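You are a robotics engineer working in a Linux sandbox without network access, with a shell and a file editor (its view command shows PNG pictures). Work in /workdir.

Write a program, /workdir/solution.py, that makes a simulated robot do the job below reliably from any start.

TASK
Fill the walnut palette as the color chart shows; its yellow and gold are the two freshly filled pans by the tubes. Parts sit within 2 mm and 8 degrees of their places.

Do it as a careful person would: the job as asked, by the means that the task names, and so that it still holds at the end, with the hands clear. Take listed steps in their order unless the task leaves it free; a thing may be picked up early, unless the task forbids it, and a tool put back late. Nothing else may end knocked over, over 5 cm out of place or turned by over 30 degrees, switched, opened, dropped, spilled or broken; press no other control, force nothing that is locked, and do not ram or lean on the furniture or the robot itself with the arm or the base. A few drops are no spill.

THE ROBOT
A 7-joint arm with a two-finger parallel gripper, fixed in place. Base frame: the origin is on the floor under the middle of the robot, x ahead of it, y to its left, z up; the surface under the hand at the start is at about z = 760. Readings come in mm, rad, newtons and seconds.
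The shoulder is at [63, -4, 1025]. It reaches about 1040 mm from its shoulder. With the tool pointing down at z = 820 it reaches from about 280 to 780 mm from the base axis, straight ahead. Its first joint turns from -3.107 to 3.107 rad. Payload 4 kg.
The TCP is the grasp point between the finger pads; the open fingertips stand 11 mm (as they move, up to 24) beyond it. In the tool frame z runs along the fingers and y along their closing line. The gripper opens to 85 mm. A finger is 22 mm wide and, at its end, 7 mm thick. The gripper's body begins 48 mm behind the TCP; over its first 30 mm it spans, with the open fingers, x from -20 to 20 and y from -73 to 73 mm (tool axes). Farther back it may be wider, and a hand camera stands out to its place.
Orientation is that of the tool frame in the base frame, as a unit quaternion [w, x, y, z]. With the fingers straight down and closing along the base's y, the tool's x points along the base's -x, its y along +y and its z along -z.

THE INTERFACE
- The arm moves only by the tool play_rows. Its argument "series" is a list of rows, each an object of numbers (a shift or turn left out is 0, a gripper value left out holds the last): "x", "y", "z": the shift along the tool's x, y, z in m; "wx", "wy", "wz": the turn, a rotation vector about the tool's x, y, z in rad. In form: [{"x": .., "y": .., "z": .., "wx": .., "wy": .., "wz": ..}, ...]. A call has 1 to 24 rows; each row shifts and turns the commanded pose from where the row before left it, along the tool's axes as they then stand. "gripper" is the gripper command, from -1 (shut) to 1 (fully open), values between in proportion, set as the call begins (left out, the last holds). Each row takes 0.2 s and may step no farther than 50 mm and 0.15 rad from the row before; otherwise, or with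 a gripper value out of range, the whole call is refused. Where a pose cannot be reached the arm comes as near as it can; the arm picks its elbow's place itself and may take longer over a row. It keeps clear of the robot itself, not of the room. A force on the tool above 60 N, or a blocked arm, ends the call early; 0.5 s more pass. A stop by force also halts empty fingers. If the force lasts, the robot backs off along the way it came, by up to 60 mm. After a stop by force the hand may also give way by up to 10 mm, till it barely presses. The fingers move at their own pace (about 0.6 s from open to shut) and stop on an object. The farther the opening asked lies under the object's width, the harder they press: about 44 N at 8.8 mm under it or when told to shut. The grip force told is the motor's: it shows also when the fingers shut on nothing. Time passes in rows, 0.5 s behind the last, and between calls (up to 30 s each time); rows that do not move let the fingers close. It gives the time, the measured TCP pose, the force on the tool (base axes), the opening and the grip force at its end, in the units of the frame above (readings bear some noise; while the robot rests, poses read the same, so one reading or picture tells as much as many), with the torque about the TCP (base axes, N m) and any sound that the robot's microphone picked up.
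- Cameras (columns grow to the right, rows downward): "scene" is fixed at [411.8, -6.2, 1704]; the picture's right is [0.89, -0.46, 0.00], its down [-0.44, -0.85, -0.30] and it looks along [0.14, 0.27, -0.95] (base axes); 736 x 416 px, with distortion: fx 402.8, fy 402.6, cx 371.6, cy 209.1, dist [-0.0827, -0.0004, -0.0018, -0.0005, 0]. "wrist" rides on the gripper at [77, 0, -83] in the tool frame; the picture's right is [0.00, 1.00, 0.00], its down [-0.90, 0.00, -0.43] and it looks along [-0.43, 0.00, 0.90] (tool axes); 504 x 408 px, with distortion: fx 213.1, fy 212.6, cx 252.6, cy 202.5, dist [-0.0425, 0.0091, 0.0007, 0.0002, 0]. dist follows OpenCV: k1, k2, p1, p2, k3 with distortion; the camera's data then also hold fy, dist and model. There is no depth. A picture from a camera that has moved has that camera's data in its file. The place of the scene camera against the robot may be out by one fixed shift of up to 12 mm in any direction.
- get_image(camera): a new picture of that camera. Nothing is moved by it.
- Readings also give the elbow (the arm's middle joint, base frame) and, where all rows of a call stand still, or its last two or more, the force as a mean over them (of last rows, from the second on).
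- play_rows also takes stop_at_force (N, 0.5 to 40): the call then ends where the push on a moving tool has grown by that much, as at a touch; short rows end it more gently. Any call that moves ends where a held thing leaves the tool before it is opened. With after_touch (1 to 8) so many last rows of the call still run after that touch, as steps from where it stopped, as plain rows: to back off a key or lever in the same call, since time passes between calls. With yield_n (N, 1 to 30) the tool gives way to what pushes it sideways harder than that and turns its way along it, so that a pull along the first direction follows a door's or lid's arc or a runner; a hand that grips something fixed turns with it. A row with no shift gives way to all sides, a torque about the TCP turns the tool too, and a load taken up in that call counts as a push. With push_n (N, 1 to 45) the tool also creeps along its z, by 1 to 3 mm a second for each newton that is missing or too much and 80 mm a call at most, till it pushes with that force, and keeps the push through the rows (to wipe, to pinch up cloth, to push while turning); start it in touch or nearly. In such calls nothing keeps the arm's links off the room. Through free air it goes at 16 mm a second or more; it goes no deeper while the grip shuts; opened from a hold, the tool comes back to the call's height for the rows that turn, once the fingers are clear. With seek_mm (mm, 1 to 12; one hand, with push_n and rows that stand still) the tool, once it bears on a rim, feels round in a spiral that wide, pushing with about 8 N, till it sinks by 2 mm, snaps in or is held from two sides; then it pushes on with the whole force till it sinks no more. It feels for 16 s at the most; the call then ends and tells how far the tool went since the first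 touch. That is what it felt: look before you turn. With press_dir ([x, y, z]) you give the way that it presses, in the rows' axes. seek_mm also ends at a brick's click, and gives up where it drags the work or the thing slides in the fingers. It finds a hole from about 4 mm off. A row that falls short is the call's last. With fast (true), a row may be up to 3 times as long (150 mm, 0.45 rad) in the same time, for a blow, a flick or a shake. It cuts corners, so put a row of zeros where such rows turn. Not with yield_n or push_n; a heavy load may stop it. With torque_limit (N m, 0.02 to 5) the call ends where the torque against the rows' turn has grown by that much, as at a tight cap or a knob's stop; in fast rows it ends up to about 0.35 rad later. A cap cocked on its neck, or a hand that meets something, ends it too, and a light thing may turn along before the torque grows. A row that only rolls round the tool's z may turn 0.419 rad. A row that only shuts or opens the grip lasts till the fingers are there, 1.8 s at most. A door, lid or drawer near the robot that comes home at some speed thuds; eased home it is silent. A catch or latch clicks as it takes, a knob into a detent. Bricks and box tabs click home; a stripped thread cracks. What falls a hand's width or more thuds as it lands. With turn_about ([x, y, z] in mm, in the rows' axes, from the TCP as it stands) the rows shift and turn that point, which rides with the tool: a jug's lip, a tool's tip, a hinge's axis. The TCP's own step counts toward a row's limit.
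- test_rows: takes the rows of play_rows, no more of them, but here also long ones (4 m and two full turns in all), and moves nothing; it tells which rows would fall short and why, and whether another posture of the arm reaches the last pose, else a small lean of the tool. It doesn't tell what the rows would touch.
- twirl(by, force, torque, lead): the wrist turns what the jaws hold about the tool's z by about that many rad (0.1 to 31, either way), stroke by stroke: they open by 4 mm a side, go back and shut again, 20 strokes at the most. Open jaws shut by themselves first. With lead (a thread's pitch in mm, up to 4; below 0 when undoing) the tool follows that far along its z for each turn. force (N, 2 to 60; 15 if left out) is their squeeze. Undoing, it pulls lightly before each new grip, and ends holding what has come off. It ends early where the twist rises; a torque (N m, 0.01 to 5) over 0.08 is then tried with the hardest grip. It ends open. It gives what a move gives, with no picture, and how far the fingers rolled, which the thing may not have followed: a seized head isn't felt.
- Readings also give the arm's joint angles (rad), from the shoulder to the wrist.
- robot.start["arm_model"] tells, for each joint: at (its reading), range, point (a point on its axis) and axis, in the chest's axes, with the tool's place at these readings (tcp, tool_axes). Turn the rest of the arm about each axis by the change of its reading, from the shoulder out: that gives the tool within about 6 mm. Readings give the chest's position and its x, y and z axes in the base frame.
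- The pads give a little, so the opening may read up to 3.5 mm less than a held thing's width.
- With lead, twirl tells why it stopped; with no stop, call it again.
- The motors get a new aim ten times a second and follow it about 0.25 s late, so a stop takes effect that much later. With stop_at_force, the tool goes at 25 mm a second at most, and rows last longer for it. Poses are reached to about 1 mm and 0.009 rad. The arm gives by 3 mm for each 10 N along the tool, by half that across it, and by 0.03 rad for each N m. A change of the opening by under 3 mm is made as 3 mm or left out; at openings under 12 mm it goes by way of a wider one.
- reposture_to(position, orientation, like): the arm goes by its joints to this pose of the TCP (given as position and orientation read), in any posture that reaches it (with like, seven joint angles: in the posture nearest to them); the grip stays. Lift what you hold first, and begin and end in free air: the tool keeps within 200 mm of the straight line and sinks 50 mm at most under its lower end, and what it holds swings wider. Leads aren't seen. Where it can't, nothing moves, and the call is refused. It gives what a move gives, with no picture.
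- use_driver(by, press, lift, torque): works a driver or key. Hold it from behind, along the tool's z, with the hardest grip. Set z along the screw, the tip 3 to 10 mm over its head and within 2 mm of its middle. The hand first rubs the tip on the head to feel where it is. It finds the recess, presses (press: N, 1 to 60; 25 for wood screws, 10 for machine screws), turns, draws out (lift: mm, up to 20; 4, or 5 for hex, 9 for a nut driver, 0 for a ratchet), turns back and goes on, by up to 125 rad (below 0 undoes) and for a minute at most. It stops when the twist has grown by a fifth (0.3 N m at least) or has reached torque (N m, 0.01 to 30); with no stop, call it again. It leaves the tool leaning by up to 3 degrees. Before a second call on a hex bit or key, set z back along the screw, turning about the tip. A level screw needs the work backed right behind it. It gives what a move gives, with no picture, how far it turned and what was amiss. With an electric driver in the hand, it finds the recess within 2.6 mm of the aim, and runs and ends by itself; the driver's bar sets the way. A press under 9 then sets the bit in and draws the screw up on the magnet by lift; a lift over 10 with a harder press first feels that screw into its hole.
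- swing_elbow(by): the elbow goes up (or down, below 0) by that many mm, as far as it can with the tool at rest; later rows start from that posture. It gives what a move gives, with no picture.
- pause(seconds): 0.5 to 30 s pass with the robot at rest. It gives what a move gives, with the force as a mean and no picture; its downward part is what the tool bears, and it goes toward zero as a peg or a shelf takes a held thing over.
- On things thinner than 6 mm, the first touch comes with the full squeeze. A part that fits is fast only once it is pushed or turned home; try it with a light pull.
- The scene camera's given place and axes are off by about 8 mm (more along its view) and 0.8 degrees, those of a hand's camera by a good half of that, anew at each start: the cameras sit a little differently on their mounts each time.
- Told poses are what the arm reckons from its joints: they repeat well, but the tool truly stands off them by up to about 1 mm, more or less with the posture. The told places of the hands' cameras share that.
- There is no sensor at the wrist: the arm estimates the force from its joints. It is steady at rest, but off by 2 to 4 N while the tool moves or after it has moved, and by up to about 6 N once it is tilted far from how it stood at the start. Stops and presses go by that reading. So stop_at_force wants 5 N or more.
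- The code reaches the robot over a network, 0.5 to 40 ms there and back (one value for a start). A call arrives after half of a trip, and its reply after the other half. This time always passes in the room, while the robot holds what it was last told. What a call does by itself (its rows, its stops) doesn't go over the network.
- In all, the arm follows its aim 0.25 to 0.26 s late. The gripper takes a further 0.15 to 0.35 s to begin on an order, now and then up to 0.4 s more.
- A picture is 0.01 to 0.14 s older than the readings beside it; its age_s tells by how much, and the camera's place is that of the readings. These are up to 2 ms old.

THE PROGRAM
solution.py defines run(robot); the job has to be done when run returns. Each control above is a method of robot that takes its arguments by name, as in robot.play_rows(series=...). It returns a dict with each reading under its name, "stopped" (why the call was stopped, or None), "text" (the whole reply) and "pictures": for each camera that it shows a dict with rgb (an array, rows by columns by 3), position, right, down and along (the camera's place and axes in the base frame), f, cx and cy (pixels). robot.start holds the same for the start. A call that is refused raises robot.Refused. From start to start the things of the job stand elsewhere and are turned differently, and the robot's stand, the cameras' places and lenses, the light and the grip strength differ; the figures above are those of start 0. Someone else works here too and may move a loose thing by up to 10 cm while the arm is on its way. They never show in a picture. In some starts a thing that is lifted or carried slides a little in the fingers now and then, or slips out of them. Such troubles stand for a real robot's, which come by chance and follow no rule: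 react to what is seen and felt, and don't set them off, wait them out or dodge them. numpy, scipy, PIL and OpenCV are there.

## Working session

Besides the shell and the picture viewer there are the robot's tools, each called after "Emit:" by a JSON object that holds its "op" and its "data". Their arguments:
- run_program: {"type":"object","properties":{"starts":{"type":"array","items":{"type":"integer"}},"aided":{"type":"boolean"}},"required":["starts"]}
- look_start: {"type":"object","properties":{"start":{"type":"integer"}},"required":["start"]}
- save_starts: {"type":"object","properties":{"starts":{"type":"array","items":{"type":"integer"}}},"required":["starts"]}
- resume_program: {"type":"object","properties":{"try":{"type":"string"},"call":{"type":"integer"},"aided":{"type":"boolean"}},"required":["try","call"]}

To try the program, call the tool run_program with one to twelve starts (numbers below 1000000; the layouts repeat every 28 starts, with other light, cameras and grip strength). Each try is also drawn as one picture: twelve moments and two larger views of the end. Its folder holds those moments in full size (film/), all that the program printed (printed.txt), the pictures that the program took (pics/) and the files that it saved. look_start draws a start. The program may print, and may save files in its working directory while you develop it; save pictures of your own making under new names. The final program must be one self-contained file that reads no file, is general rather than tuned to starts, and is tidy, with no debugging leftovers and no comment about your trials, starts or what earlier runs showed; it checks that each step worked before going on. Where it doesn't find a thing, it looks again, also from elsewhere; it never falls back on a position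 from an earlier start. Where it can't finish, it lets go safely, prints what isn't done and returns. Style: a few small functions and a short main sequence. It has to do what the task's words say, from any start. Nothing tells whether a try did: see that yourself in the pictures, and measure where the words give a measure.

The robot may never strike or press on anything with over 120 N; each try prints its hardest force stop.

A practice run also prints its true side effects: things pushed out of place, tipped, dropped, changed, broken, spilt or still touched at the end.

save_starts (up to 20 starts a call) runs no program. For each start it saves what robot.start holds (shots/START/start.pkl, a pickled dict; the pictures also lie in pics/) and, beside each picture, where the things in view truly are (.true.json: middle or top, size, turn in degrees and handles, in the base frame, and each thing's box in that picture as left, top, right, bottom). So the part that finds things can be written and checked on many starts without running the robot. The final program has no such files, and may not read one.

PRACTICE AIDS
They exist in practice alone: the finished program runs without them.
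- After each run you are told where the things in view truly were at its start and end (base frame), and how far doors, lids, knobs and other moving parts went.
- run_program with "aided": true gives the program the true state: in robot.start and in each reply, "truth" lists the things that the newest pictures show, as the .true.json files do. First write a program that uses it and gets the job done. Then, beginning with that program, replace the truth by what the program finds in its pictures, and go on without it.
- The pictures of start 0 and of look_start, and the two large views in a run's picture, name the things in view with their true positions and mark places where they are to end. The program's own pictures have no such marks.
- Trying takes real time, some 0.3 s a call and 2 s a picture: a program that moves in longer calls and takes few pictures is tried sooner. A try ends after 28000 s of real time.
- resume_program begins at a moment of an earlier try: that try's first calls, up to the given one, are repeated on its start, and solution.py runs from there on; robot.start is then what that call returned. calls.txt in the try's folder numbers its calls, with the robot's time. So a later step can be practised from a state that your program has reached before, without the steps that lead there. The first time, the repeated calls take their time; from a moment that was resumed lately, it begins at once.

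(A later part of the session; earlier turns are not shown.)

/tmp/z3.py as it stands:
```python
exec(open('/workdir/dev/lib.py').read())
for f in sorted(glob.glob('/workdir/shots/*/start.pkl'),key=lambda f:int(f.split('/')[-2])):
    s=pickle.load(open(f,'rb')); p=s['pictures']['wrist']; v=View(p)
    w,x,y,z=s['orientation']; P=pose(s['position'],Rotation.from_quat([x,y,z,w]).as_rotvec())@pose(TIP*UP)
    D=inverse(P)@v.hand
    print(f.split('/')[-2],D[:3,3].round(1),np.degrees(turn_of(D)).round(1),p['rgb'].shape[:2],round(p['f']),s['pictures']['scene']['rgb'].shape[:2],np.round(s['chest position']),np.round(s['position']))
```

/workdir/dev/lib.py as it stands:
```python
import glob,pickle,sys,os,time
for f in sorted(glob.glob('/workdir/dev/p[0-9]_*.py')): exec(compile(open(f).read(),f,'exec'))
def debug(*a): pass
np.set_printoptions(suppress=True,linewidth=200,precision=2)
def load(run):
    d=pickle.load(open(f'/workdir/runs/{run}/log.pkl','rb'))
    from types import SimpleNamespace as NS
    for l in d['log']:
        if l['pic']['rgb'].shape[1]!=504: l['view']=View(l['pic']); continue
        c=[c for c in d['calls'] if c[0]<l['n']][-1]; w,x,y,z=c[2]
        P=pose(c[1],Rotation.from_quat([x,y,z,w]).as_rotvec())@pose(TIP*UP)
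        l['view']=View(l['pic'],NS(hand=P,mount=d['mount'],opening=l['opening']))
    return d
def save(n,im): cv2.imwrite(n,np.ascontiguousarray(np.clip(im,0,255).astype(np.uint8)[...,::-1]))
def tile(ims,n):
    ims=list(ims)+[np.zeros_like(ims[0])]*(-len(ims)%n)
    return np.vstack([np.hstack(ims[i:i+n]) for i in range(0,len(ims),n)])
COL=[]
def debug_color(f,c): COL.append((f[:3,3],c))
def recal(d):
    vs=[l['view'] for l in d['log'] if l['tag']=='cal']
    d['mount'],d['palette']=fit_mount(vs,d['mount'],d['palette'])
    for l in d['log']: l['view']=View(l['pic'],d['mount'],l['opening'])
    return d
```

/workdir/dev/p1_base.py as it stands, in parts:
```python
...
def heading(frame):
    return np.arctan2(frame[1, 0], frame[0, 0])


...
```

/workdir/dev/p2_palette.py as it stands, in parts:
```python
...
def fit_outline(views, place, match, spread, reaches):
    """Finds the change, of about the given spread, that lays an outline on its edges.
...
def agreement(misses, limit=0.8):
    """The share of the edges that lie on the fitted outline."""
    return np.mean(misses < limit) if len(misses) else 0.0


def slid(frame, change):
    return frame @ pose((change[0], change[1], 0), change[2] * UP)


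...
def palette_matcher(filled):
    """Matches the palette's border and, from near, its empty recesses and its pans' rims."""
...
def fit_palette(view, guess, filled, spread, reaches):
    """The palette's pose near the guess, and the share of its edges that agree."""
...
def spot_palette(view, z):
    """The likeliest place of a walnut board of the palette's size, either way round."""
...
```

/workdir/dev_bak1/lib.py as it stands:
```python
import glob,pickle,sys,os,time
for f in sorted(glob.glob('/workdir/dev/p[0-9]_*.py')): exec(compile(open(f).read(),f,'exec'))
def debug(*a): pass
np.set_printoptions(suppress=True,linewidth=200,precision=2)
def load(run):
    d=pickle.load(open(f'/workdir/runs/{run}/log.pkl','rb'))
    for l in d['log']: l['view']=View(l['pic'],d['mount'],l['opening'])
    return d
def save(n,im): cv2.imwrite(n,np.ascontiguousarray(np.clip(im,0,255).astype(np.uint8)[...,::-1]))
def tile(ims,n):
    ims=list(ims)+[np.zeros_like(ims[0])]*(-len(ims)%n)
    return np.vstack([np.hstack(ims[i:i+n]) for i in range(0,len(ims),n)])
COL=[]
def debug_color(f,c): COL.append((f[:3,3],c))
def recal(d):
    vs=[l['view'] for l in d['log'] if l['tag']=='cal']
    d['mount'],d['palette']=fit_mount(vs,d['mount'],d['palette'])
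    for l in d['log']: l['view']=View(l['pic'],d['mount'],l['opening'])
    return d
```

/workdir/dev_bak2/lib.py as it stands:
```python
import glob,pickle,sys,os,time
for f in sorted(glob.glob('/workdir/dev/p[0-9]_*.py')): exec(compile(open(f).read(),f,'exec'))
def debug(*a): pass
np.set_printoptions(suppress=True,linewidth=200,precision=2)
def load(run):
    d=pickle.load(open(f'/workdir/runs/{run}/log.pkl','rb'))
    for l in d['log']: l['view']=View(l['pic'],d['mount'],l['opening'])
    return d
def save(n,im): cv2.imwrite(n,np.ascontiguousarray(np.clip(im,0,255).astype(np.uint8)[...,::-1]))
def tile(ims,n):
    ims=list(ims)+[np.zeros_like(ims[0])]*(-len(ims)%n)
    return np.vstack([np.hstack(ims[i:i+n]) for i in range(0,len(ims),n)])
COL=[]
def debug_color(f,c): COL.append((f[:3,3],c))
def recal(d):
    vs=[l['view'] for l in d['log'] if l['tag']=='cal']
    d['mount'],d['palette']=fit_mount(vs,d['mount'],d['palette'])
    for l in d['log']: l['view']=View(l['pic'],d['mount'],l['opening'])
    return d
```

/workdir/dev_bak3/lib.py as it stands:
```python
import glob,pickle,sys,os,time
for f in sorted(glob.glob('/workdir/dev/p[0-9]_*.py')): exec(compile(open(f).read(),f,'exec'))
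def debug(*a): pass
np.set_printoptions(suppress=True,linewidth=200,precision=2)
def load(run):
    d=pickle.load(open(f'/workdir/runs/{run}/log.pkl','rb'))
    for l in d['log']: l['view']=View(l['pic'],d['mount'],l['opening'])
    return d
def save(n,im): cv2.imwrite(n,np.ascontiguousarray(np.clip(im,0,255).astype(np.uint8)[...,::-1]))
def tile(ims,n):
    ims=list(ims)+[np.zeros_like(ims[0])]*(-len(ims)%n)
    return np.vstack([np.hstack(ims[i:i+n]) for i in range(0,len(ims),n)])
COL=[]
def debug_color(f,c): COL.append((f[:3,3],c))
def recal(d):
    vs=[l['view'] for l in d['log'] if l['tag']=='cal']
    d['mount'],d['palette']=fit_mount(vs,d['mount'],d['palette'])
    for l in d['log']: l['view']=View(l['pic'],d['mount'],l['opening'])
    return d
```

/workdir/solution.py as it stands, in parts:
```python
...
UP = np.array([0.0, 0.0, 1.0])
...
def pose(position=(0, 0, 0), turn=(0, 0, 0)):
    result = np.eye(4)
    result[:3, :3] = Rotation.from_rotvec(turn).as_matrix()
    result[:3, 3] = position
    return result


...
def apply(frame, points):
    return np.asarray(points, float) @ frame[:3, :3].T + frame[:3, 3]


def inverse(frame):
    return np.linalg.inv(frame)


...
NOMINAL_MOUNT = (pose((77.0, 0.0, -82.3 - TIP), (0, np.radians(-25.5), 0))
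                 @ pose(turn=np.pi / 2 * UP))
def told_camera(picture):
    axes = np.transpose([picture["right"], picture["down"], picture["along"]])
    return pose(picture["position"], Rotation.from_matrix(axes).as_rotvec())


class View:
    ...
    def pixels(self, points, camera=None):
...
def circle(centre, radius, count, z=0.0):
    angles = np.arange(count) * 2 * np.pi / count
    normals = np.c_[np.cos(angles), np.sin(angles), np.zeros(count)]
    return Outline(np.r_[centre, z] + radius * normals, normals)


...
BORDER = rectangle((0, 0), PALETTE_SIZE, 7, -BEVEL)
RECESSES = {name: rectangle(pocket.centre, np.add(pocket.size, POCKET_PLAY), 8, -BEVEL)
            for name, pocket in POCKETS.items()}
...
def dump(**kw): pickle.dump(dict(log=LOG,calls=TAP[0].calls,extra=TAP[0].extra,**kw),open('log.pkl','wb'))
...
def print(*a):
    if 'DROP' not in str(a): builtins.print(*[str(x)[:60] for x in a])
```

Emit:
{"op": "run_program", "data": {"starts": [2001,2002,2003,2004,2005,2006], "aided": true}}

```text
start 2001: the program ran to its end; ended at 1301 s after 1019 calls; force stops 0; side effects: none; picture: runs/036_start2001/film.png
truly, at the start (base frame, mm): arylide yellow deep half pan middle [512.0, 418.0, 765.0], turned 25.0 degrees; quinacridone gold half pan middle [536.0, 324.0, 765.0], turned 26.0 degrees; scarlet half pan middle [621.0, 112.0, 771.0], turned 46.0 degrees; rose half pan middle [288.0, 293.0, 771.0], turned -125.0 degrees; violet half pan middle [712.0, 19.0, 765.0], turned 41.0 degrees; cobalt half pan middle [467.0, 1.0, 768.0], turned 144.0 degrees; olive half pan middle [317.0, 386.0, 771.0], turned -123.0 degrees; slate half pan middle [303.0, 246.0, 771.0], turned 47.0 degrees; lemon whole pan middle [622.0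, -30.0, 771.0], turned -118.0 degrees; orange whole pan middle [370.0, 401.0, 771.0], turned -48.0 degrees; crimson whole pan middle [576.0, 66.0, 771.0], turned 48.0 degrees; prussian whole pan middle [258.0, 323.0, 771.0], turned -48.0 degrees; turquoise whole pan middle [561.0, -12.0, 771.0], turned 37.0 degrees; emerald whole pan middle [238.0, 279.0, 771.0], turned -113.0 degrees; chestnut whole pan middle [395.0, 338.0, 771.0], turned 36.0 degrees; black whole pan middle [607.0, 35.0, 771.0], turned 54.0 degrees
truly, at the end (base frame, mm): arylide yellow deep half pan middle [440.0, 301.0, 782.0], turned -136.0 degrees; quinacridone gold half pan middle [456.0, 285.0, 782.0], turned -136.0 degrees; scarlet half pan middle [471.0, 269.0, 782.0], turned 45.0 degrees; rose half pan middle [487.0, 254.0, 782.0], turned -134.0 degrees; violet half pan middle [502.0, 239.0, 782.0], turned -135.0 degrees; cobalt half pan middle [518.0, 222.0, 782.0], turned -135.0 degrees; olive half pan middle [534.0, 207.0, 782.0], turned 46.0 degrees; slate half pan middle [549.0, 191.0, 782.0], turned -135.0 degrees; lemon whole pan middle [412.0, 272.0, 782.0], turned -135.0 degrees; orange whole pan middle [427.0, 257.0, 782.0], turned -135.0 degrees; crimson whole pan middle [443.0, 241.0, 782.0], turned 45.0 degrees; prussian whole pan middle [459.0, 225.0, 782.0], turned -135.0 degrees; turquoise whole pan middle [474.0, 210.0, 782.0], turned 45.0 degrees; emerald whole pan middle [490.0, 194.0, 782.0], turned -136.0 degrees; chestnut whole pan middle [506.0, 178.0, 782.0], turned 45.0 degrees; black whole pan middle [520.0, 163.0, 782.0], turned 45.0 degrees
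The palette is filled.

start 2002: the program ran to its end; ended at 1427 s after 1128 calls; force stops 0; side effects: none; picture: runs/036_start2002/film.png
truly, at the start (base frame, mm): arylide yellow deep half pan middle [415.0, 596.0, 765.0], turned 27.0 degrees; quinacridone gold half pan middle [522.0, 536.0, 765.0], turned 57.0 degrees; scarlet half pan middle [585.0, 288.0, 771.0], turned 46.0 degrees; rose half pan middle [282.0, 501.0, 771.0], turned 42.0 degrees; violet half pan middle [669.0, 260.0, 768.0], turned 141.0 degrees; cobalt half pan middle [494.0, 197.0, 771.0], turned 43.0 degrees; olive half pan middle [296.0, 578.0, 771.0], turned 54.0 degrees; slate half pan middle [254.0, 422.0, 771.0], turned -42.0 degrees; lemon whole pan middle [628.0, 190.0, 771.0], turned -16.0 degrees; orange whole pan middle [372.0, 564.0, 769.0], turned -93.0 degrees; crimson whole pan middle [540.0, 243.0, 771.0], turned 48.0 degrees; prussian whole pan middle [198.0, 536.0, 769.0], turned -151.0 degrees; turquoise whole pan middle [486.0, 141.0, 771.0], turned -84.0 degrees; emerald whole pan middle [206.0, 461.0, 771.0], turned -4.0 degrees; chestnut whole pan middle [382.0, 516.0, 771.0], turned -130.0 degrees; black whole pan middle [572.0, 211.0, 771.0], turned 54.0 degrees
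truly, at the end (base frame, mm): arylide yellow deep half pan middle [407.0, 479.0, 782.0], turned -136.0 degrees; quinacridone gold half pan middle [423.0, 463.0, 782.0], turned -136.0 degrees; scarlet half pan middle [438.0, 448.0, 782.0], turned 45.0 degrees; rose half pan middle [453.0, 432.0, 782.0], turned 45.0 degrees; violet half pan middle [469.0, 417.0, 782.0], turned 44.0 degrees; cobalt half pan middle [484.0, 401.0, 782.0], turned -135.0 degrees; olive half pan middle [499.0, 385.0, 782.0], turned -135.0 degrees; slate half pan middle [515.0, 369.0, 782.0], turned 45.0 degrees; lemon whole pan middle [378.0, 451.0, 782.0], turned -135.0 degrees; orange whole pan middle [393.0, 436.0, 782.0], turned -135.0 degrees; crimson whole pan middle [409.0, 420.0, 782.0], turned 45.0 degrees; prussian whole pan middle [425.0, 404.0, 782.0], turned 45.0 degrees; turquoise whole pan middle [440.0, 388.0, 782.0], turned -136.0 degrees; emerald whole pan middle [456.0, 372.0, 782.0], turned 44.0 degrees; chestnut whole pan middle [472.0, 357.0, 782.0], turned -136.0 degrees; black whole pan middle [487.0, 341.0, 782.0], turned -136.0 degrees
mint: the fingers met something on their way down
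mint: the fingers met something on their way down
mint: the fingers met something on their way down
rose: it is not to be seen
violet: it is not seen in its place
violet: the fingers did not close on it
violet: the fingers did not close on it
orange: a move fell short (stopped in row 10: the held thing
The palette is filled.

start 2003: the program ran to its end; ended at 66 s after 41 calls; force stops 0; side effects: none; picture: runs/036_start2003/film.png
truly, at the start (base frame, mm): arylide yellow deep half pan middle [564.0, -38.0, 765.0], turned -144.0 degrees; quinacridone gold half pan middle [598.0, -90.0, 765.0], turned 12.0 degrees; scarlet half pan middle [468.0, -310.0, 771.0], turned 1.0 degrees; rose half pan middle [404.0, 55.0, 771.0], turned -3.0 degrees; violet half pan middle [455.0, -434.0, 769.0], turned -85.0 degrees; cobalt half pan middle [349.0, -275.0, 771.0], turned -170.0 degrees; olive half pan middle [497.0, 118.0, 771.0], turned -107.0 degrees; slate half pan middle [338.0, 10.0, 771.0], turned 2.0 degrees; lemon whole pan middle [368.0, -437.0, 769.0], turned 22.0 degrees; orange whole pan middle [468.0, 55.0, 771.0], turned -3.0 degrees; crimson whole pan middle [384.0, -316.0, 771.0], turned -23.0 degrees; prussian whole pan middle [406.0, 125.0, 771.0], turned 66.0 degrees; turquoise whole pan middle [302.0, -398.0, 771.0], turned -56.0 degrees; emerald whole pan middle [308.0, 74.0, 771.0], turned -4.0 degrees; chestnut whole pan middle [506.0, 11.0, 770.0], turned 161.0 degrees; black whole pan middle [404.0, -355.0, 771.0], turned 9.0 degrees
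truly, at the end (base frame, mm): arylide yellow deep half pan middle [564.0, -38.0, 765.0], turned -144.0 degrees; quinacridone gold half pan middle [598.0, -90.0, 765.0], turned 12.0 degrees; scarlet half pan middle [468.0, -310.0, 771.0], turned 1.0 degrees; rose half pan middle [404.0, 55.0, 771.0], turned -3.0 degrees; violet half pan middle [455.0, -434.0, 769.0], turned -85.0 degrees; cobalt half pan middle [349.0, -275.0, 771.0], turned -170.0 degrees; olive half pan middle [497.0, 118.0, 771.0], turned -107.0 degrees; slate half pan middle [338.0, 10.0, 771.0], turned 2.0 degrees; lemon whole pan middle [368.0, -437.0, 769.0], turned 22.0 degrees; orange whole pan middle [468.0, 55.0, 771.0], turned -3.0 degrees; crimson whole pan middle [384.0, -316.0, 771.0], turned -23.0 degrees; prussian whole pan middle [406.0, 125.0, 771.0], turned 66.0 degrees; turquoise whole pan middle [302.0, -398.0, 771.0], turned -56.0 degrees; emerald whole pan middle [308.0, 74.0, 771.0], turned -4.0 degrees; chestnut whole pan middle [506.0, 11.0, 770.0], turned 161.0 degrees; black whole pan middle [404.0, -355.0, 771.0], turned 9.0 degrees
palette: the views of the palette disagree
palette: the views of the palette disagree
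palette: the views of the palette disagree
Stopped: the palette's place is not known
Not done: yellow, gold, scarlet, rose, violet, cobalt, olive

start 2004: the program ran to its end; ended at 1460 s after 1180 calls; force stops 0; side effects: none; picture: runs/036_start2004/film.png
truly, at the start (base frame, mm): arylide yellow deep half pan middle [541.0, -162.0, 765.0], turned 176.0 degrees; quinacridone gold half pan middle [560.0, -11.0, 765.0], turned 14.0 degrees; scarlet half pan middle [446.0, -310.0, 771.0], turned 66.0 degrees; rose half pan middle [404.0, 55.0, 771.0], turned -3.0 degrees; violet half pan middle [509.0, -415.0, 771.0], turned -142.0 degrees; cobalt half pan middle [287.0, -335.0, 770.0], turned 107.0 degrees; olive half pan middle [468.0, 100.0, 771.0], turned 9.0 degrees; slate half pan middle [323.0, 1.0, 771.0], turned 177.0 degrees; lemon whole pan middle [427.0, -417.0, 771.0], turned -1.0 degrees; orange whole pan middle [468.0, 55.0, 771.0], turned -3.0 degrees; crimson whole pan middle [404.0, -310.0, 771.0], turned 3.0 degrees; prussian whole pan middle [387.0, 119.0, 771.0], turned 117.0 degrees; turquoise whole pan middle [323.0, -384.0, 771.0], turned -50.0 degrees; emerald whole pan middle [316.0, 64.0, 771.0], turned 155.0 degrees; chestnut whole pan middle [491.0, 15.0, 771.0], turned 163.0 degrees; black whole pan middle [404.0, -355.0, 771.0], turned 9.0 degrees
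truly, at the end (base frame, mm): arylide yellow deep half pan middle [452.0, -48.0, 782.0], turned -176.0 degrees; quinacridone gold half pan middle [453.0, -70.0, 782.0], turned 3.0 degrees; scarlet half pan middle [454.0, -91.0, 782.0], turned 4.0 degrees; rose half pan middle [455.0, -113.0, 782.0], turned -176.0 degrees; violet half pan middle [457.0, -136.0, 782.0], turned -175.0 degrees; cobalt half pan middle [458.0, -158.0, 782.0], turned -176.0 degrees; olive half pan middle [460.0, -179.0, 782.0], turned 4.0 degrees; slate half pan middle [462.0, -202.0, 782.0], turned -176.0 degrees; lemon whole pan middle [411.0, -50.0, 782.0], turned 4.0 degrees; orange whole pan middle [413.0, -72.0, 782.0], turned -175.0 degrees; crimson whole pan middle [415.0, -95.0, 782.0], turned 4.0 degrees; prussian whole pan middle [415.0, -116.0, 782.0], turned 4.0 degrees; turquoise whole pan middle [417.0, -138.0, 782.0], turned 5.0 degrees; emerald whole pan middle [418.0, -161.0, 782.0], turned 4.0 degrees; chestnut whole pan middle [420.0, -183.0, 782.0], turned 4.0 degrees; black whole pan middle [421.0, -204.0, 782.0], turned -175.0 degrees
slate: the fingers did not close on it
turquoise: it is not to be seen
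brush: its outline is not clear
turquoise: the fingers did not close on it
turquoise: the fingers did not close on it
turquoise: its outline is not clear
mint: its outline is not clear
buff: the fingers met something on their way down
turquoise: the fingers did not close on it
turquoise: the fingers did not close on it
turquoise: the fingers did not close on it
turquoise: the fingers did not close on it
turquoise: the fingers did not close on it
turquoise: its outline is not clear
turquoise: the fingers did not close on it
Not done: turquoise

start 2005: the program ran to its end; ended at 2056 s after 1719 calls; force stops 0; side effects: none; picture: runs/036_start2005/film.png
truly, at the start (base frame, mm): arylide yellow deep half pan middle [517.0, 408.0, 765.0], turned 132.0 degrees; quinacridone gold half pan middle [533.0, 367.0, 765.0], turned 95.0 degrees; scarlet half pan middle [640.0, 145.0, 771.0], turned -164.0 degrees; rose half pan middle [353.0, 360.0, 771.0], turned 42.0 degrees; violet half pan middle [720.0, 84.0, 771.0], turned 43.0 degrees; cobalt half pan middle [581.0, 77.0, 771.0], turned 135.0 degrees; olive half pan middle [366.0, 437.0, 771.0], turned 54.0 degrees; slate half pan middle [366.0, 297.0, 771.0], turned 105.0 degrees; lemon whole pan middle [718.0, 26.0, 769.0], turned -85.0 degrees; orange whole pan middle [398.0, 405.0, 771.0], turned 42.0 degrees; crimson whole pan middle [611.0, 102.0, 771.0], turned 48.0 degrees; prussian whole pan middle [321.0, 392.0, 771.0], turned 38.0 degrees; turquoise whole pan middle [552.0, 2.0, 771.0], turned 93.0 degrees; emerald whole pan middle [277.0, 273.0, 770.0], turned 43.0 degrees; chestnut whole pan middle [430.0, 374.0, 771.0], turned 36.0 degrees; black whole pan middle [643.0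, 70.0, 771.0], turned 54.0 degrees
truly, at the end (base frame, mm): arylide yellow deep half pan middle [474.0, 335.0, 782.0], turned 47.0 degrees; quinacridone gold half pan middle [490.0, 319.0, 782.0], turned 45.0 degrees; scarlet half pan middle [506.0, 304.0, 782.0], turned -135.0 degrees; rose half pan middle [521.0, 288.0, 782.0], turned -135.0 degrees; violet half pan middle [537.0, 274.0, 782.0], turned 45.0 degrees; cobalt half pan middle [552.0, 258.0, 782.0], turned -135.0 degrees; olive half pan middle [568.0, 242.0, 782.0], turned 45.0 degrees; slate half pan middle [584.0, 227.0, 782.0], turned -135.0 degrees; lemon whole pan middle [446.0, 307.0, 782.0], turned -135.0 degrees; orange whole pan middle [462.0, 291.0, 782.0], turned -135.0 degrees; crimson whole pan middle [477.0, 276.0, 782.0], turned 45.0 degrees; prussian whole pan middle [493.0, 260.0, 782.0], turned -135.0 degrees; turquoise whole pan middle [508.0, 245.0, 782.0], turned 45.0 degrees; emerald whole pan middle [524.0, 229.0, 782.0], turned 45.0 degrees; chestnut whole pan middle [540.0, 214.0, 782.0], turned 45.0 degrees; black whole pan middle [602.0, 135.0, 780.0], turned 135.0 degrees
mint: a move fell short (stopped in row 10: the held thing l
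black: it is not to be seen
dish: its outline is not clear
dish: its outline is not clear
dish: its outline is not clear
black: it is not to be seen
dish: its outline is not clear
black: it is not to be seen
dish: its outline is not clear
dish: its outline is not clear
dish: its outline is not clear
dish: its outline is not clear
dish: its outline is not clear
dish: its outline is not clear
dish: its outline is not clear
dish: its outline is not clear
dish: its outline is not clear
dish: its outline is not clear
dish: its outline is not clear
gold: it is not seen in its place
Not done: black, dish

start 2006: the program ran to its end; ended at 1256 s after 981 calls; force stops 0; side effects: none; picture: runs/036_start2006/film.png
truly, at the start (base frame, mm): arylide yellow deep half pan middle [552.0, -59.0, 765.0], turned 128.0 degrees; quinacridone gold half pan middle [598.0, -140.0, 765.0], turned 12.0 degrees; scarlet half pan middle [495.0, -369.0, 771.0], turned 128.0 degrees; rose half pan middle [384.0, -5.0, 771.0], turned -50.0 degrees; violet half pan middle [470.0, -465.0, 771.0], turned 98.0 degrees; cobalt half pan middle [281.0, -378.0, 768.0], turned -70.0 degrees; olive half pan middle [495.0, 53.0, 771.0], turned -80.0 degrees; slate half pan middle [285.0, -28.0, 769.0], turned -179.0 degrees; lemon whole pan middle [376.0, -447.0, 771.0], turned -108.0 degrees; orange whole pan middle [468.0, 5.0, 771.0], turned -3.0 degrees; crimson whole pan middle [419.0, -364.0, 771.0], turned -101.0 degrees; prussian whole pan middle [442.0, 90.0, 769.0], turned -31.0 degrees; turquoise whole pan middle [338.0, -405.0, 771.0], turned -8.0 degrees; emerald whole pan middle [338.0, 5.0, 771.0], turned 6.0 degrees; chestnut whole pan middle [468.0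, -40.0, 771.0], turned -9.0 degrees; black whole pan middle [404.0, -405.0, 771.0], turned 9.0 degrees
truly, at the end (base frame, mm): arylide yellow deep half pan middle [473.0, -99.0, 782.0], turned -1.0 degrees; quinacridone gold half pan middle [473.0, -122.0, 782.0], turned -1.0 degrees; scarlet half pan middle [473.0, -143.0, 782.0], turned 0.0 degrees; rose half pan middle [473.0, -165.0, 782.0], turned -180.0 degrees; violet half pan middle [472.0, -187.0, 782.0], turned 0.0 degrees; cobalt half pan middle [472.0, -210.0, 782.0], turned 1.0 degrees; olive half pan middle [472.0, -231.0, 782.0], turned 0.0 degrees; slate half pan middle [473.0, -254.0, 782.0], turned 0.0 degrees; lemon whole pan middle [433.0, -99.0, 782.0], turned -179.0 degrees; orange whole pan middle [433.0, -121.0, 782.0], turned -179.0 degrees; crimson whole pan middle [433.0, -143.0, 782.0], turned -179.0 degrees; prussian whole pan middle [433.0, -165.0, 782.0], turned -179.0 degrees; turquoise whole pan middle [433.0, -187.0, 782.0], turned 1.0 degrees; emerald whole pan middle [433.0, -209.0, 782.0], turned -180.0 degrees; chestnut whole pan middle [433.0, -231.0, 782.0], turned 180.0 degrees; black whole pan middle [432.0, -253.0, 782.0], turned 179.0 degrees
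mint: the fingers met something on their way down
mint: the fingers met something on their way down
mint: the fingers met something on their way down
olive: it does not go into its place
emerald: it does not go into its place
The palette is filled.
```

```bash
cd /workdir; cp final_v1.py solution.py; cat runs/036_start2003/debug.txt | cut -c1-200; cat > /tmp/m1.py <<'E'
exec(open('/workdir/dev/lib.py').read())
def debug(*a): print(*a)
r=sys.argv[1]
d=pickle.load(open(f'/workdir/runs/{r}/log.pkl','rb')); d['mount']=NOMINAL_MOUNT; pickle.dump(d,open(f'/workdir/runs/{r}/log.pkl','wb'))
d=load(r)
for l in d['log'][:6]: print((inverse(l['view'].hand)@told_camera(l['pic']))[:3,3]-NOMINAL_MOUNT[:3,3])
T=pose((435.5,-150,782),-np.pi/2*UP); ims=[]
for l in d['log'][:6]:
    v=l['view']; im=v.rgb.copy()
    for o in [BORDER]+list(RECESSES.values()):
        for p in v.pixels(apply(T,o.points)): cv2.circle(im,tuple(np.int32(p.round())),1,(0,255,0),-1)
    ims.append(im)
save('/tmp/a.png',tile(ims,3))
E
python3 /tmp/m1.py 036_start2003
```

```text
[3 p0] palette 0.665538 [(0.5636942675159236), (0.8375796178343949)]
[13 p5] mount [ 1.6354e+00 -7.0660e-01 -1.8000e-03 -8.8450e+00 -2.7341e+00  8.6710e-01
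 -1.9000e-03  5.6000e-02  3.0600e-02] 0.5407220822837951 0.735235607861908
[16 p6] palette 0.665538 [(0.5955414012738853), (0.821656050955414)]
[26 p11] mount [-2.0153e+00 -9.4840e-01 -4.5000e-03 -8.3799e+00  9.4100e-01  2.5494e+00
  7.0000e-04  5.3800e-02  2.7400e-02] 0.43291139240506327 0.8844764299066186
[29 p12] palette 0.665538 [(0.554140127388535), (0.8471337579617835)]
[39 p17] mount [-3.0721e+00 -7.9420e-01 -8.0000e-04 -7.3874e+00  1.4531e+00  2.8622e+00
 -4.4000e-03  4.7700e-02  2.3300e-02] 0.5029436501261564 0.7974136193971693
[1.81 0.18 0.61]
[1.9  0.26 0.7 ]
[1.72 0.17 0.31]
[1.36 0.65 0.86]
[ 0.82 -0.06  0.45]
[ 0.79 -0.26  0.89]
```

View /tmp/a.png

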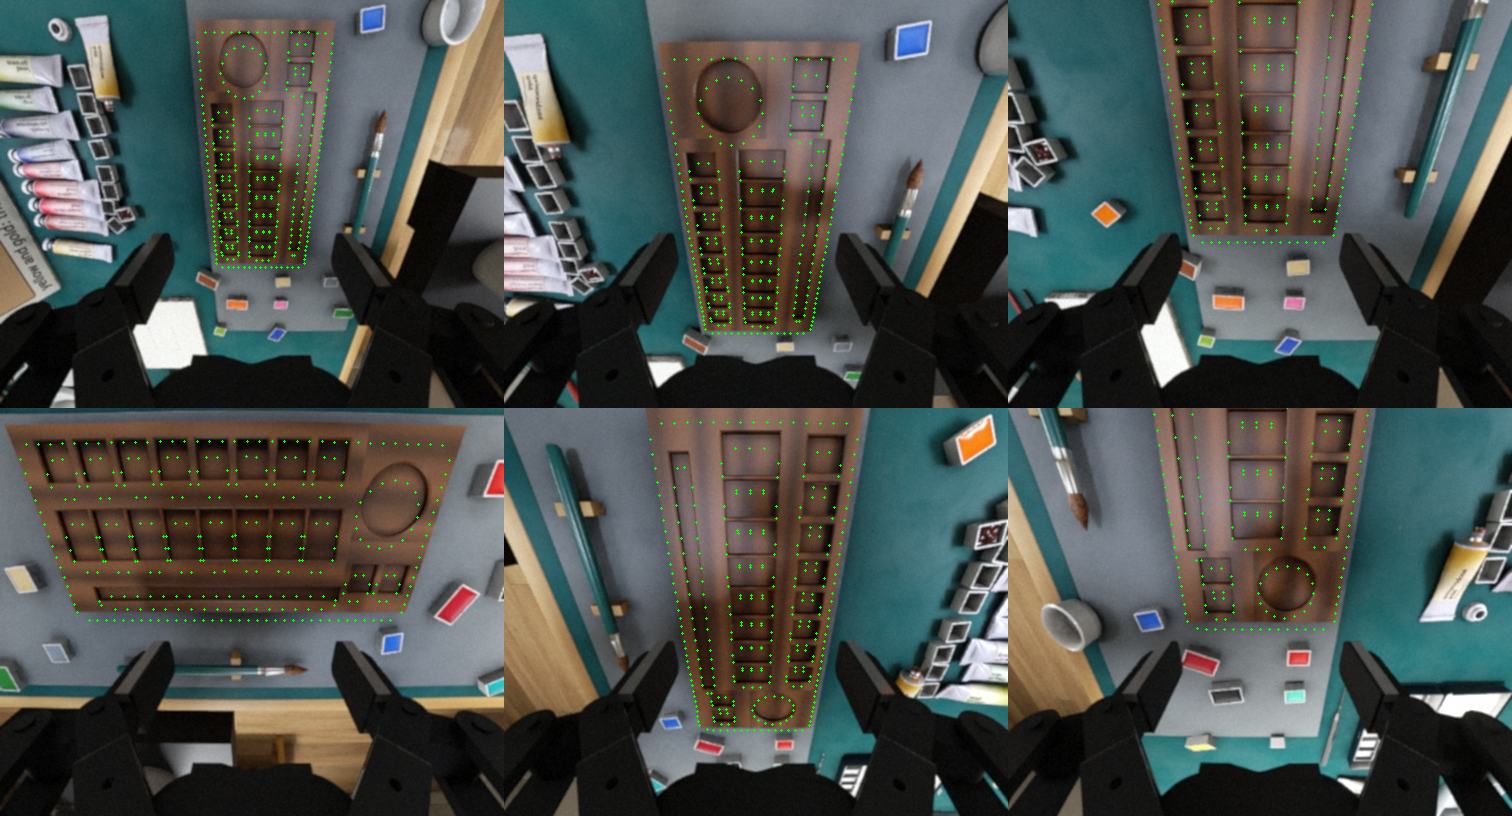

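Emit:
{"op": "save_starts", "data": {"starts": [2003]}}

```text
shots/2003: start.pkl, pics/000_scene.true.json, pics/000_wrist.true.json
```

```bash
cd /workdir; python3 /tmp/z3.py | grep "^2003"; cat > /tmp/m2.py <<'E'
exec(open('/workdir/dev/lib.py').read())
def debug(*a): print(*a)
np.set_printoptions(precision=3)
d=load('036_start2003'); vs=[l['view'] for l in d['log'][1:6]]
v=d['log'][0]['view']; _,g=spot_palette(v,782)
pal=max([fit_palette(v,slid(g,(0,0,t)),{},10,(12,5,2,1.5)) for t in (0,np.pi)],key=lambda f:f[1])[0]
print(pal[:3,3],np.degrees(heading(pal)))
for M in (NOMINAL_MOUNT,NOMINAL_MOUNT@pose((0,8,0)),NOMINAL_MOUNT@pose((0,8,-10))):
  for reaches in ((14,),(14,6),(14,6,2,1.2,1),(20,14,10,6,4,2,1.2,1)):
    def place(change, view): return view.hand @ M @ pose(change[3:6], change[6:]), slid(pal, change)
    c,m=fit_outline(vs,place,palette_matcher({}),[8,8,0.03]+[6]*3+[0.015]*3,reaches); print(reaches,c,round(agreement(m),2),np.median(m).round(2))
E
python3 /tmp/m2.py
```

```text
[ 436.026 -158.009  782.   ] -90.09893137232069
(14,) [-7.255  0.072 -0.     1.069  5.236  4.828 -0.004 -0.006 -0.   ] 0.94 0.27
(14, 6) [-7.513  0.064 -0.001  1.691  5.446  4.955 -0.003 -0.009 -0.001] 0.95 0.23
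(14, 6, 2, 1.2, 1) [-7.447  0.064 -0.002  1.213  6.346  5.343  0.002 -0.007 -0.   ] 0.82 0.46
(20, 14, 10, 6, 4, 2, 1.2, 1) [-7.447  0.064 -0.002  1.217  6.34   5.343  0.002 -0.007 -0.   ] 0.82 0.45
(14,) [-7.098  0.038 -0.001  0.893 -1.906  5.279 -0.001 -0.005 -0.   ] 0.96 0.26
(14, 6) [-7.514  0.071 -0.001  1.666 -2.55   4.968 -0.004 -0.009 -0.001] 0.95 0.24
(14, 6, 2, 1.2, 1) [-7.448  0.063 -0.002  1.215 -1.652  5.346  0.002 -0.007 -0.   ] 0.82 0.45
(20, 14, 10, 6, 4, 2, 1.2, 1) [-7.448  0.063 -0.002  1.214 -1.656  5.342  0.002 -0.007 -0.   ] 0.82 0.46
(14,) [-6.388  0.053  0.     7.903 -1.849 13.063  0.001 -0.046 -0.014] 0.23 1.42
(14, 6) [-7.411  0.081 -0.001  2.859 -2.087 14.868 -0.001 -0.016 -0.006] 0.97 0.27
(14, 6, 2, 1.2, 1) [-7.448  0.062 -0.002  1.213 -1.654 15.343  0.002 -0.007 -0.   ] 0.82 0.46
(20, 14, 10, 6, 4, 2, 1.2, 1) [-7.447  0.064 -0.002  1.208 -1.657 15.342  0.002 -0.007 -0.   ] 0.82 0.45Traceback (most recent call last):
  File "/tmp/z3.py", line 5, in <module>
    D=inverse(P)@v.hand
      ~~~~~~~~~~^~~~~~~
ValueError: matmul: Input operand 1 does not have enough dimensions (has 0, gufunc core with signature (n?,k),(k,m?)->(n?,m?) requires 1)
```

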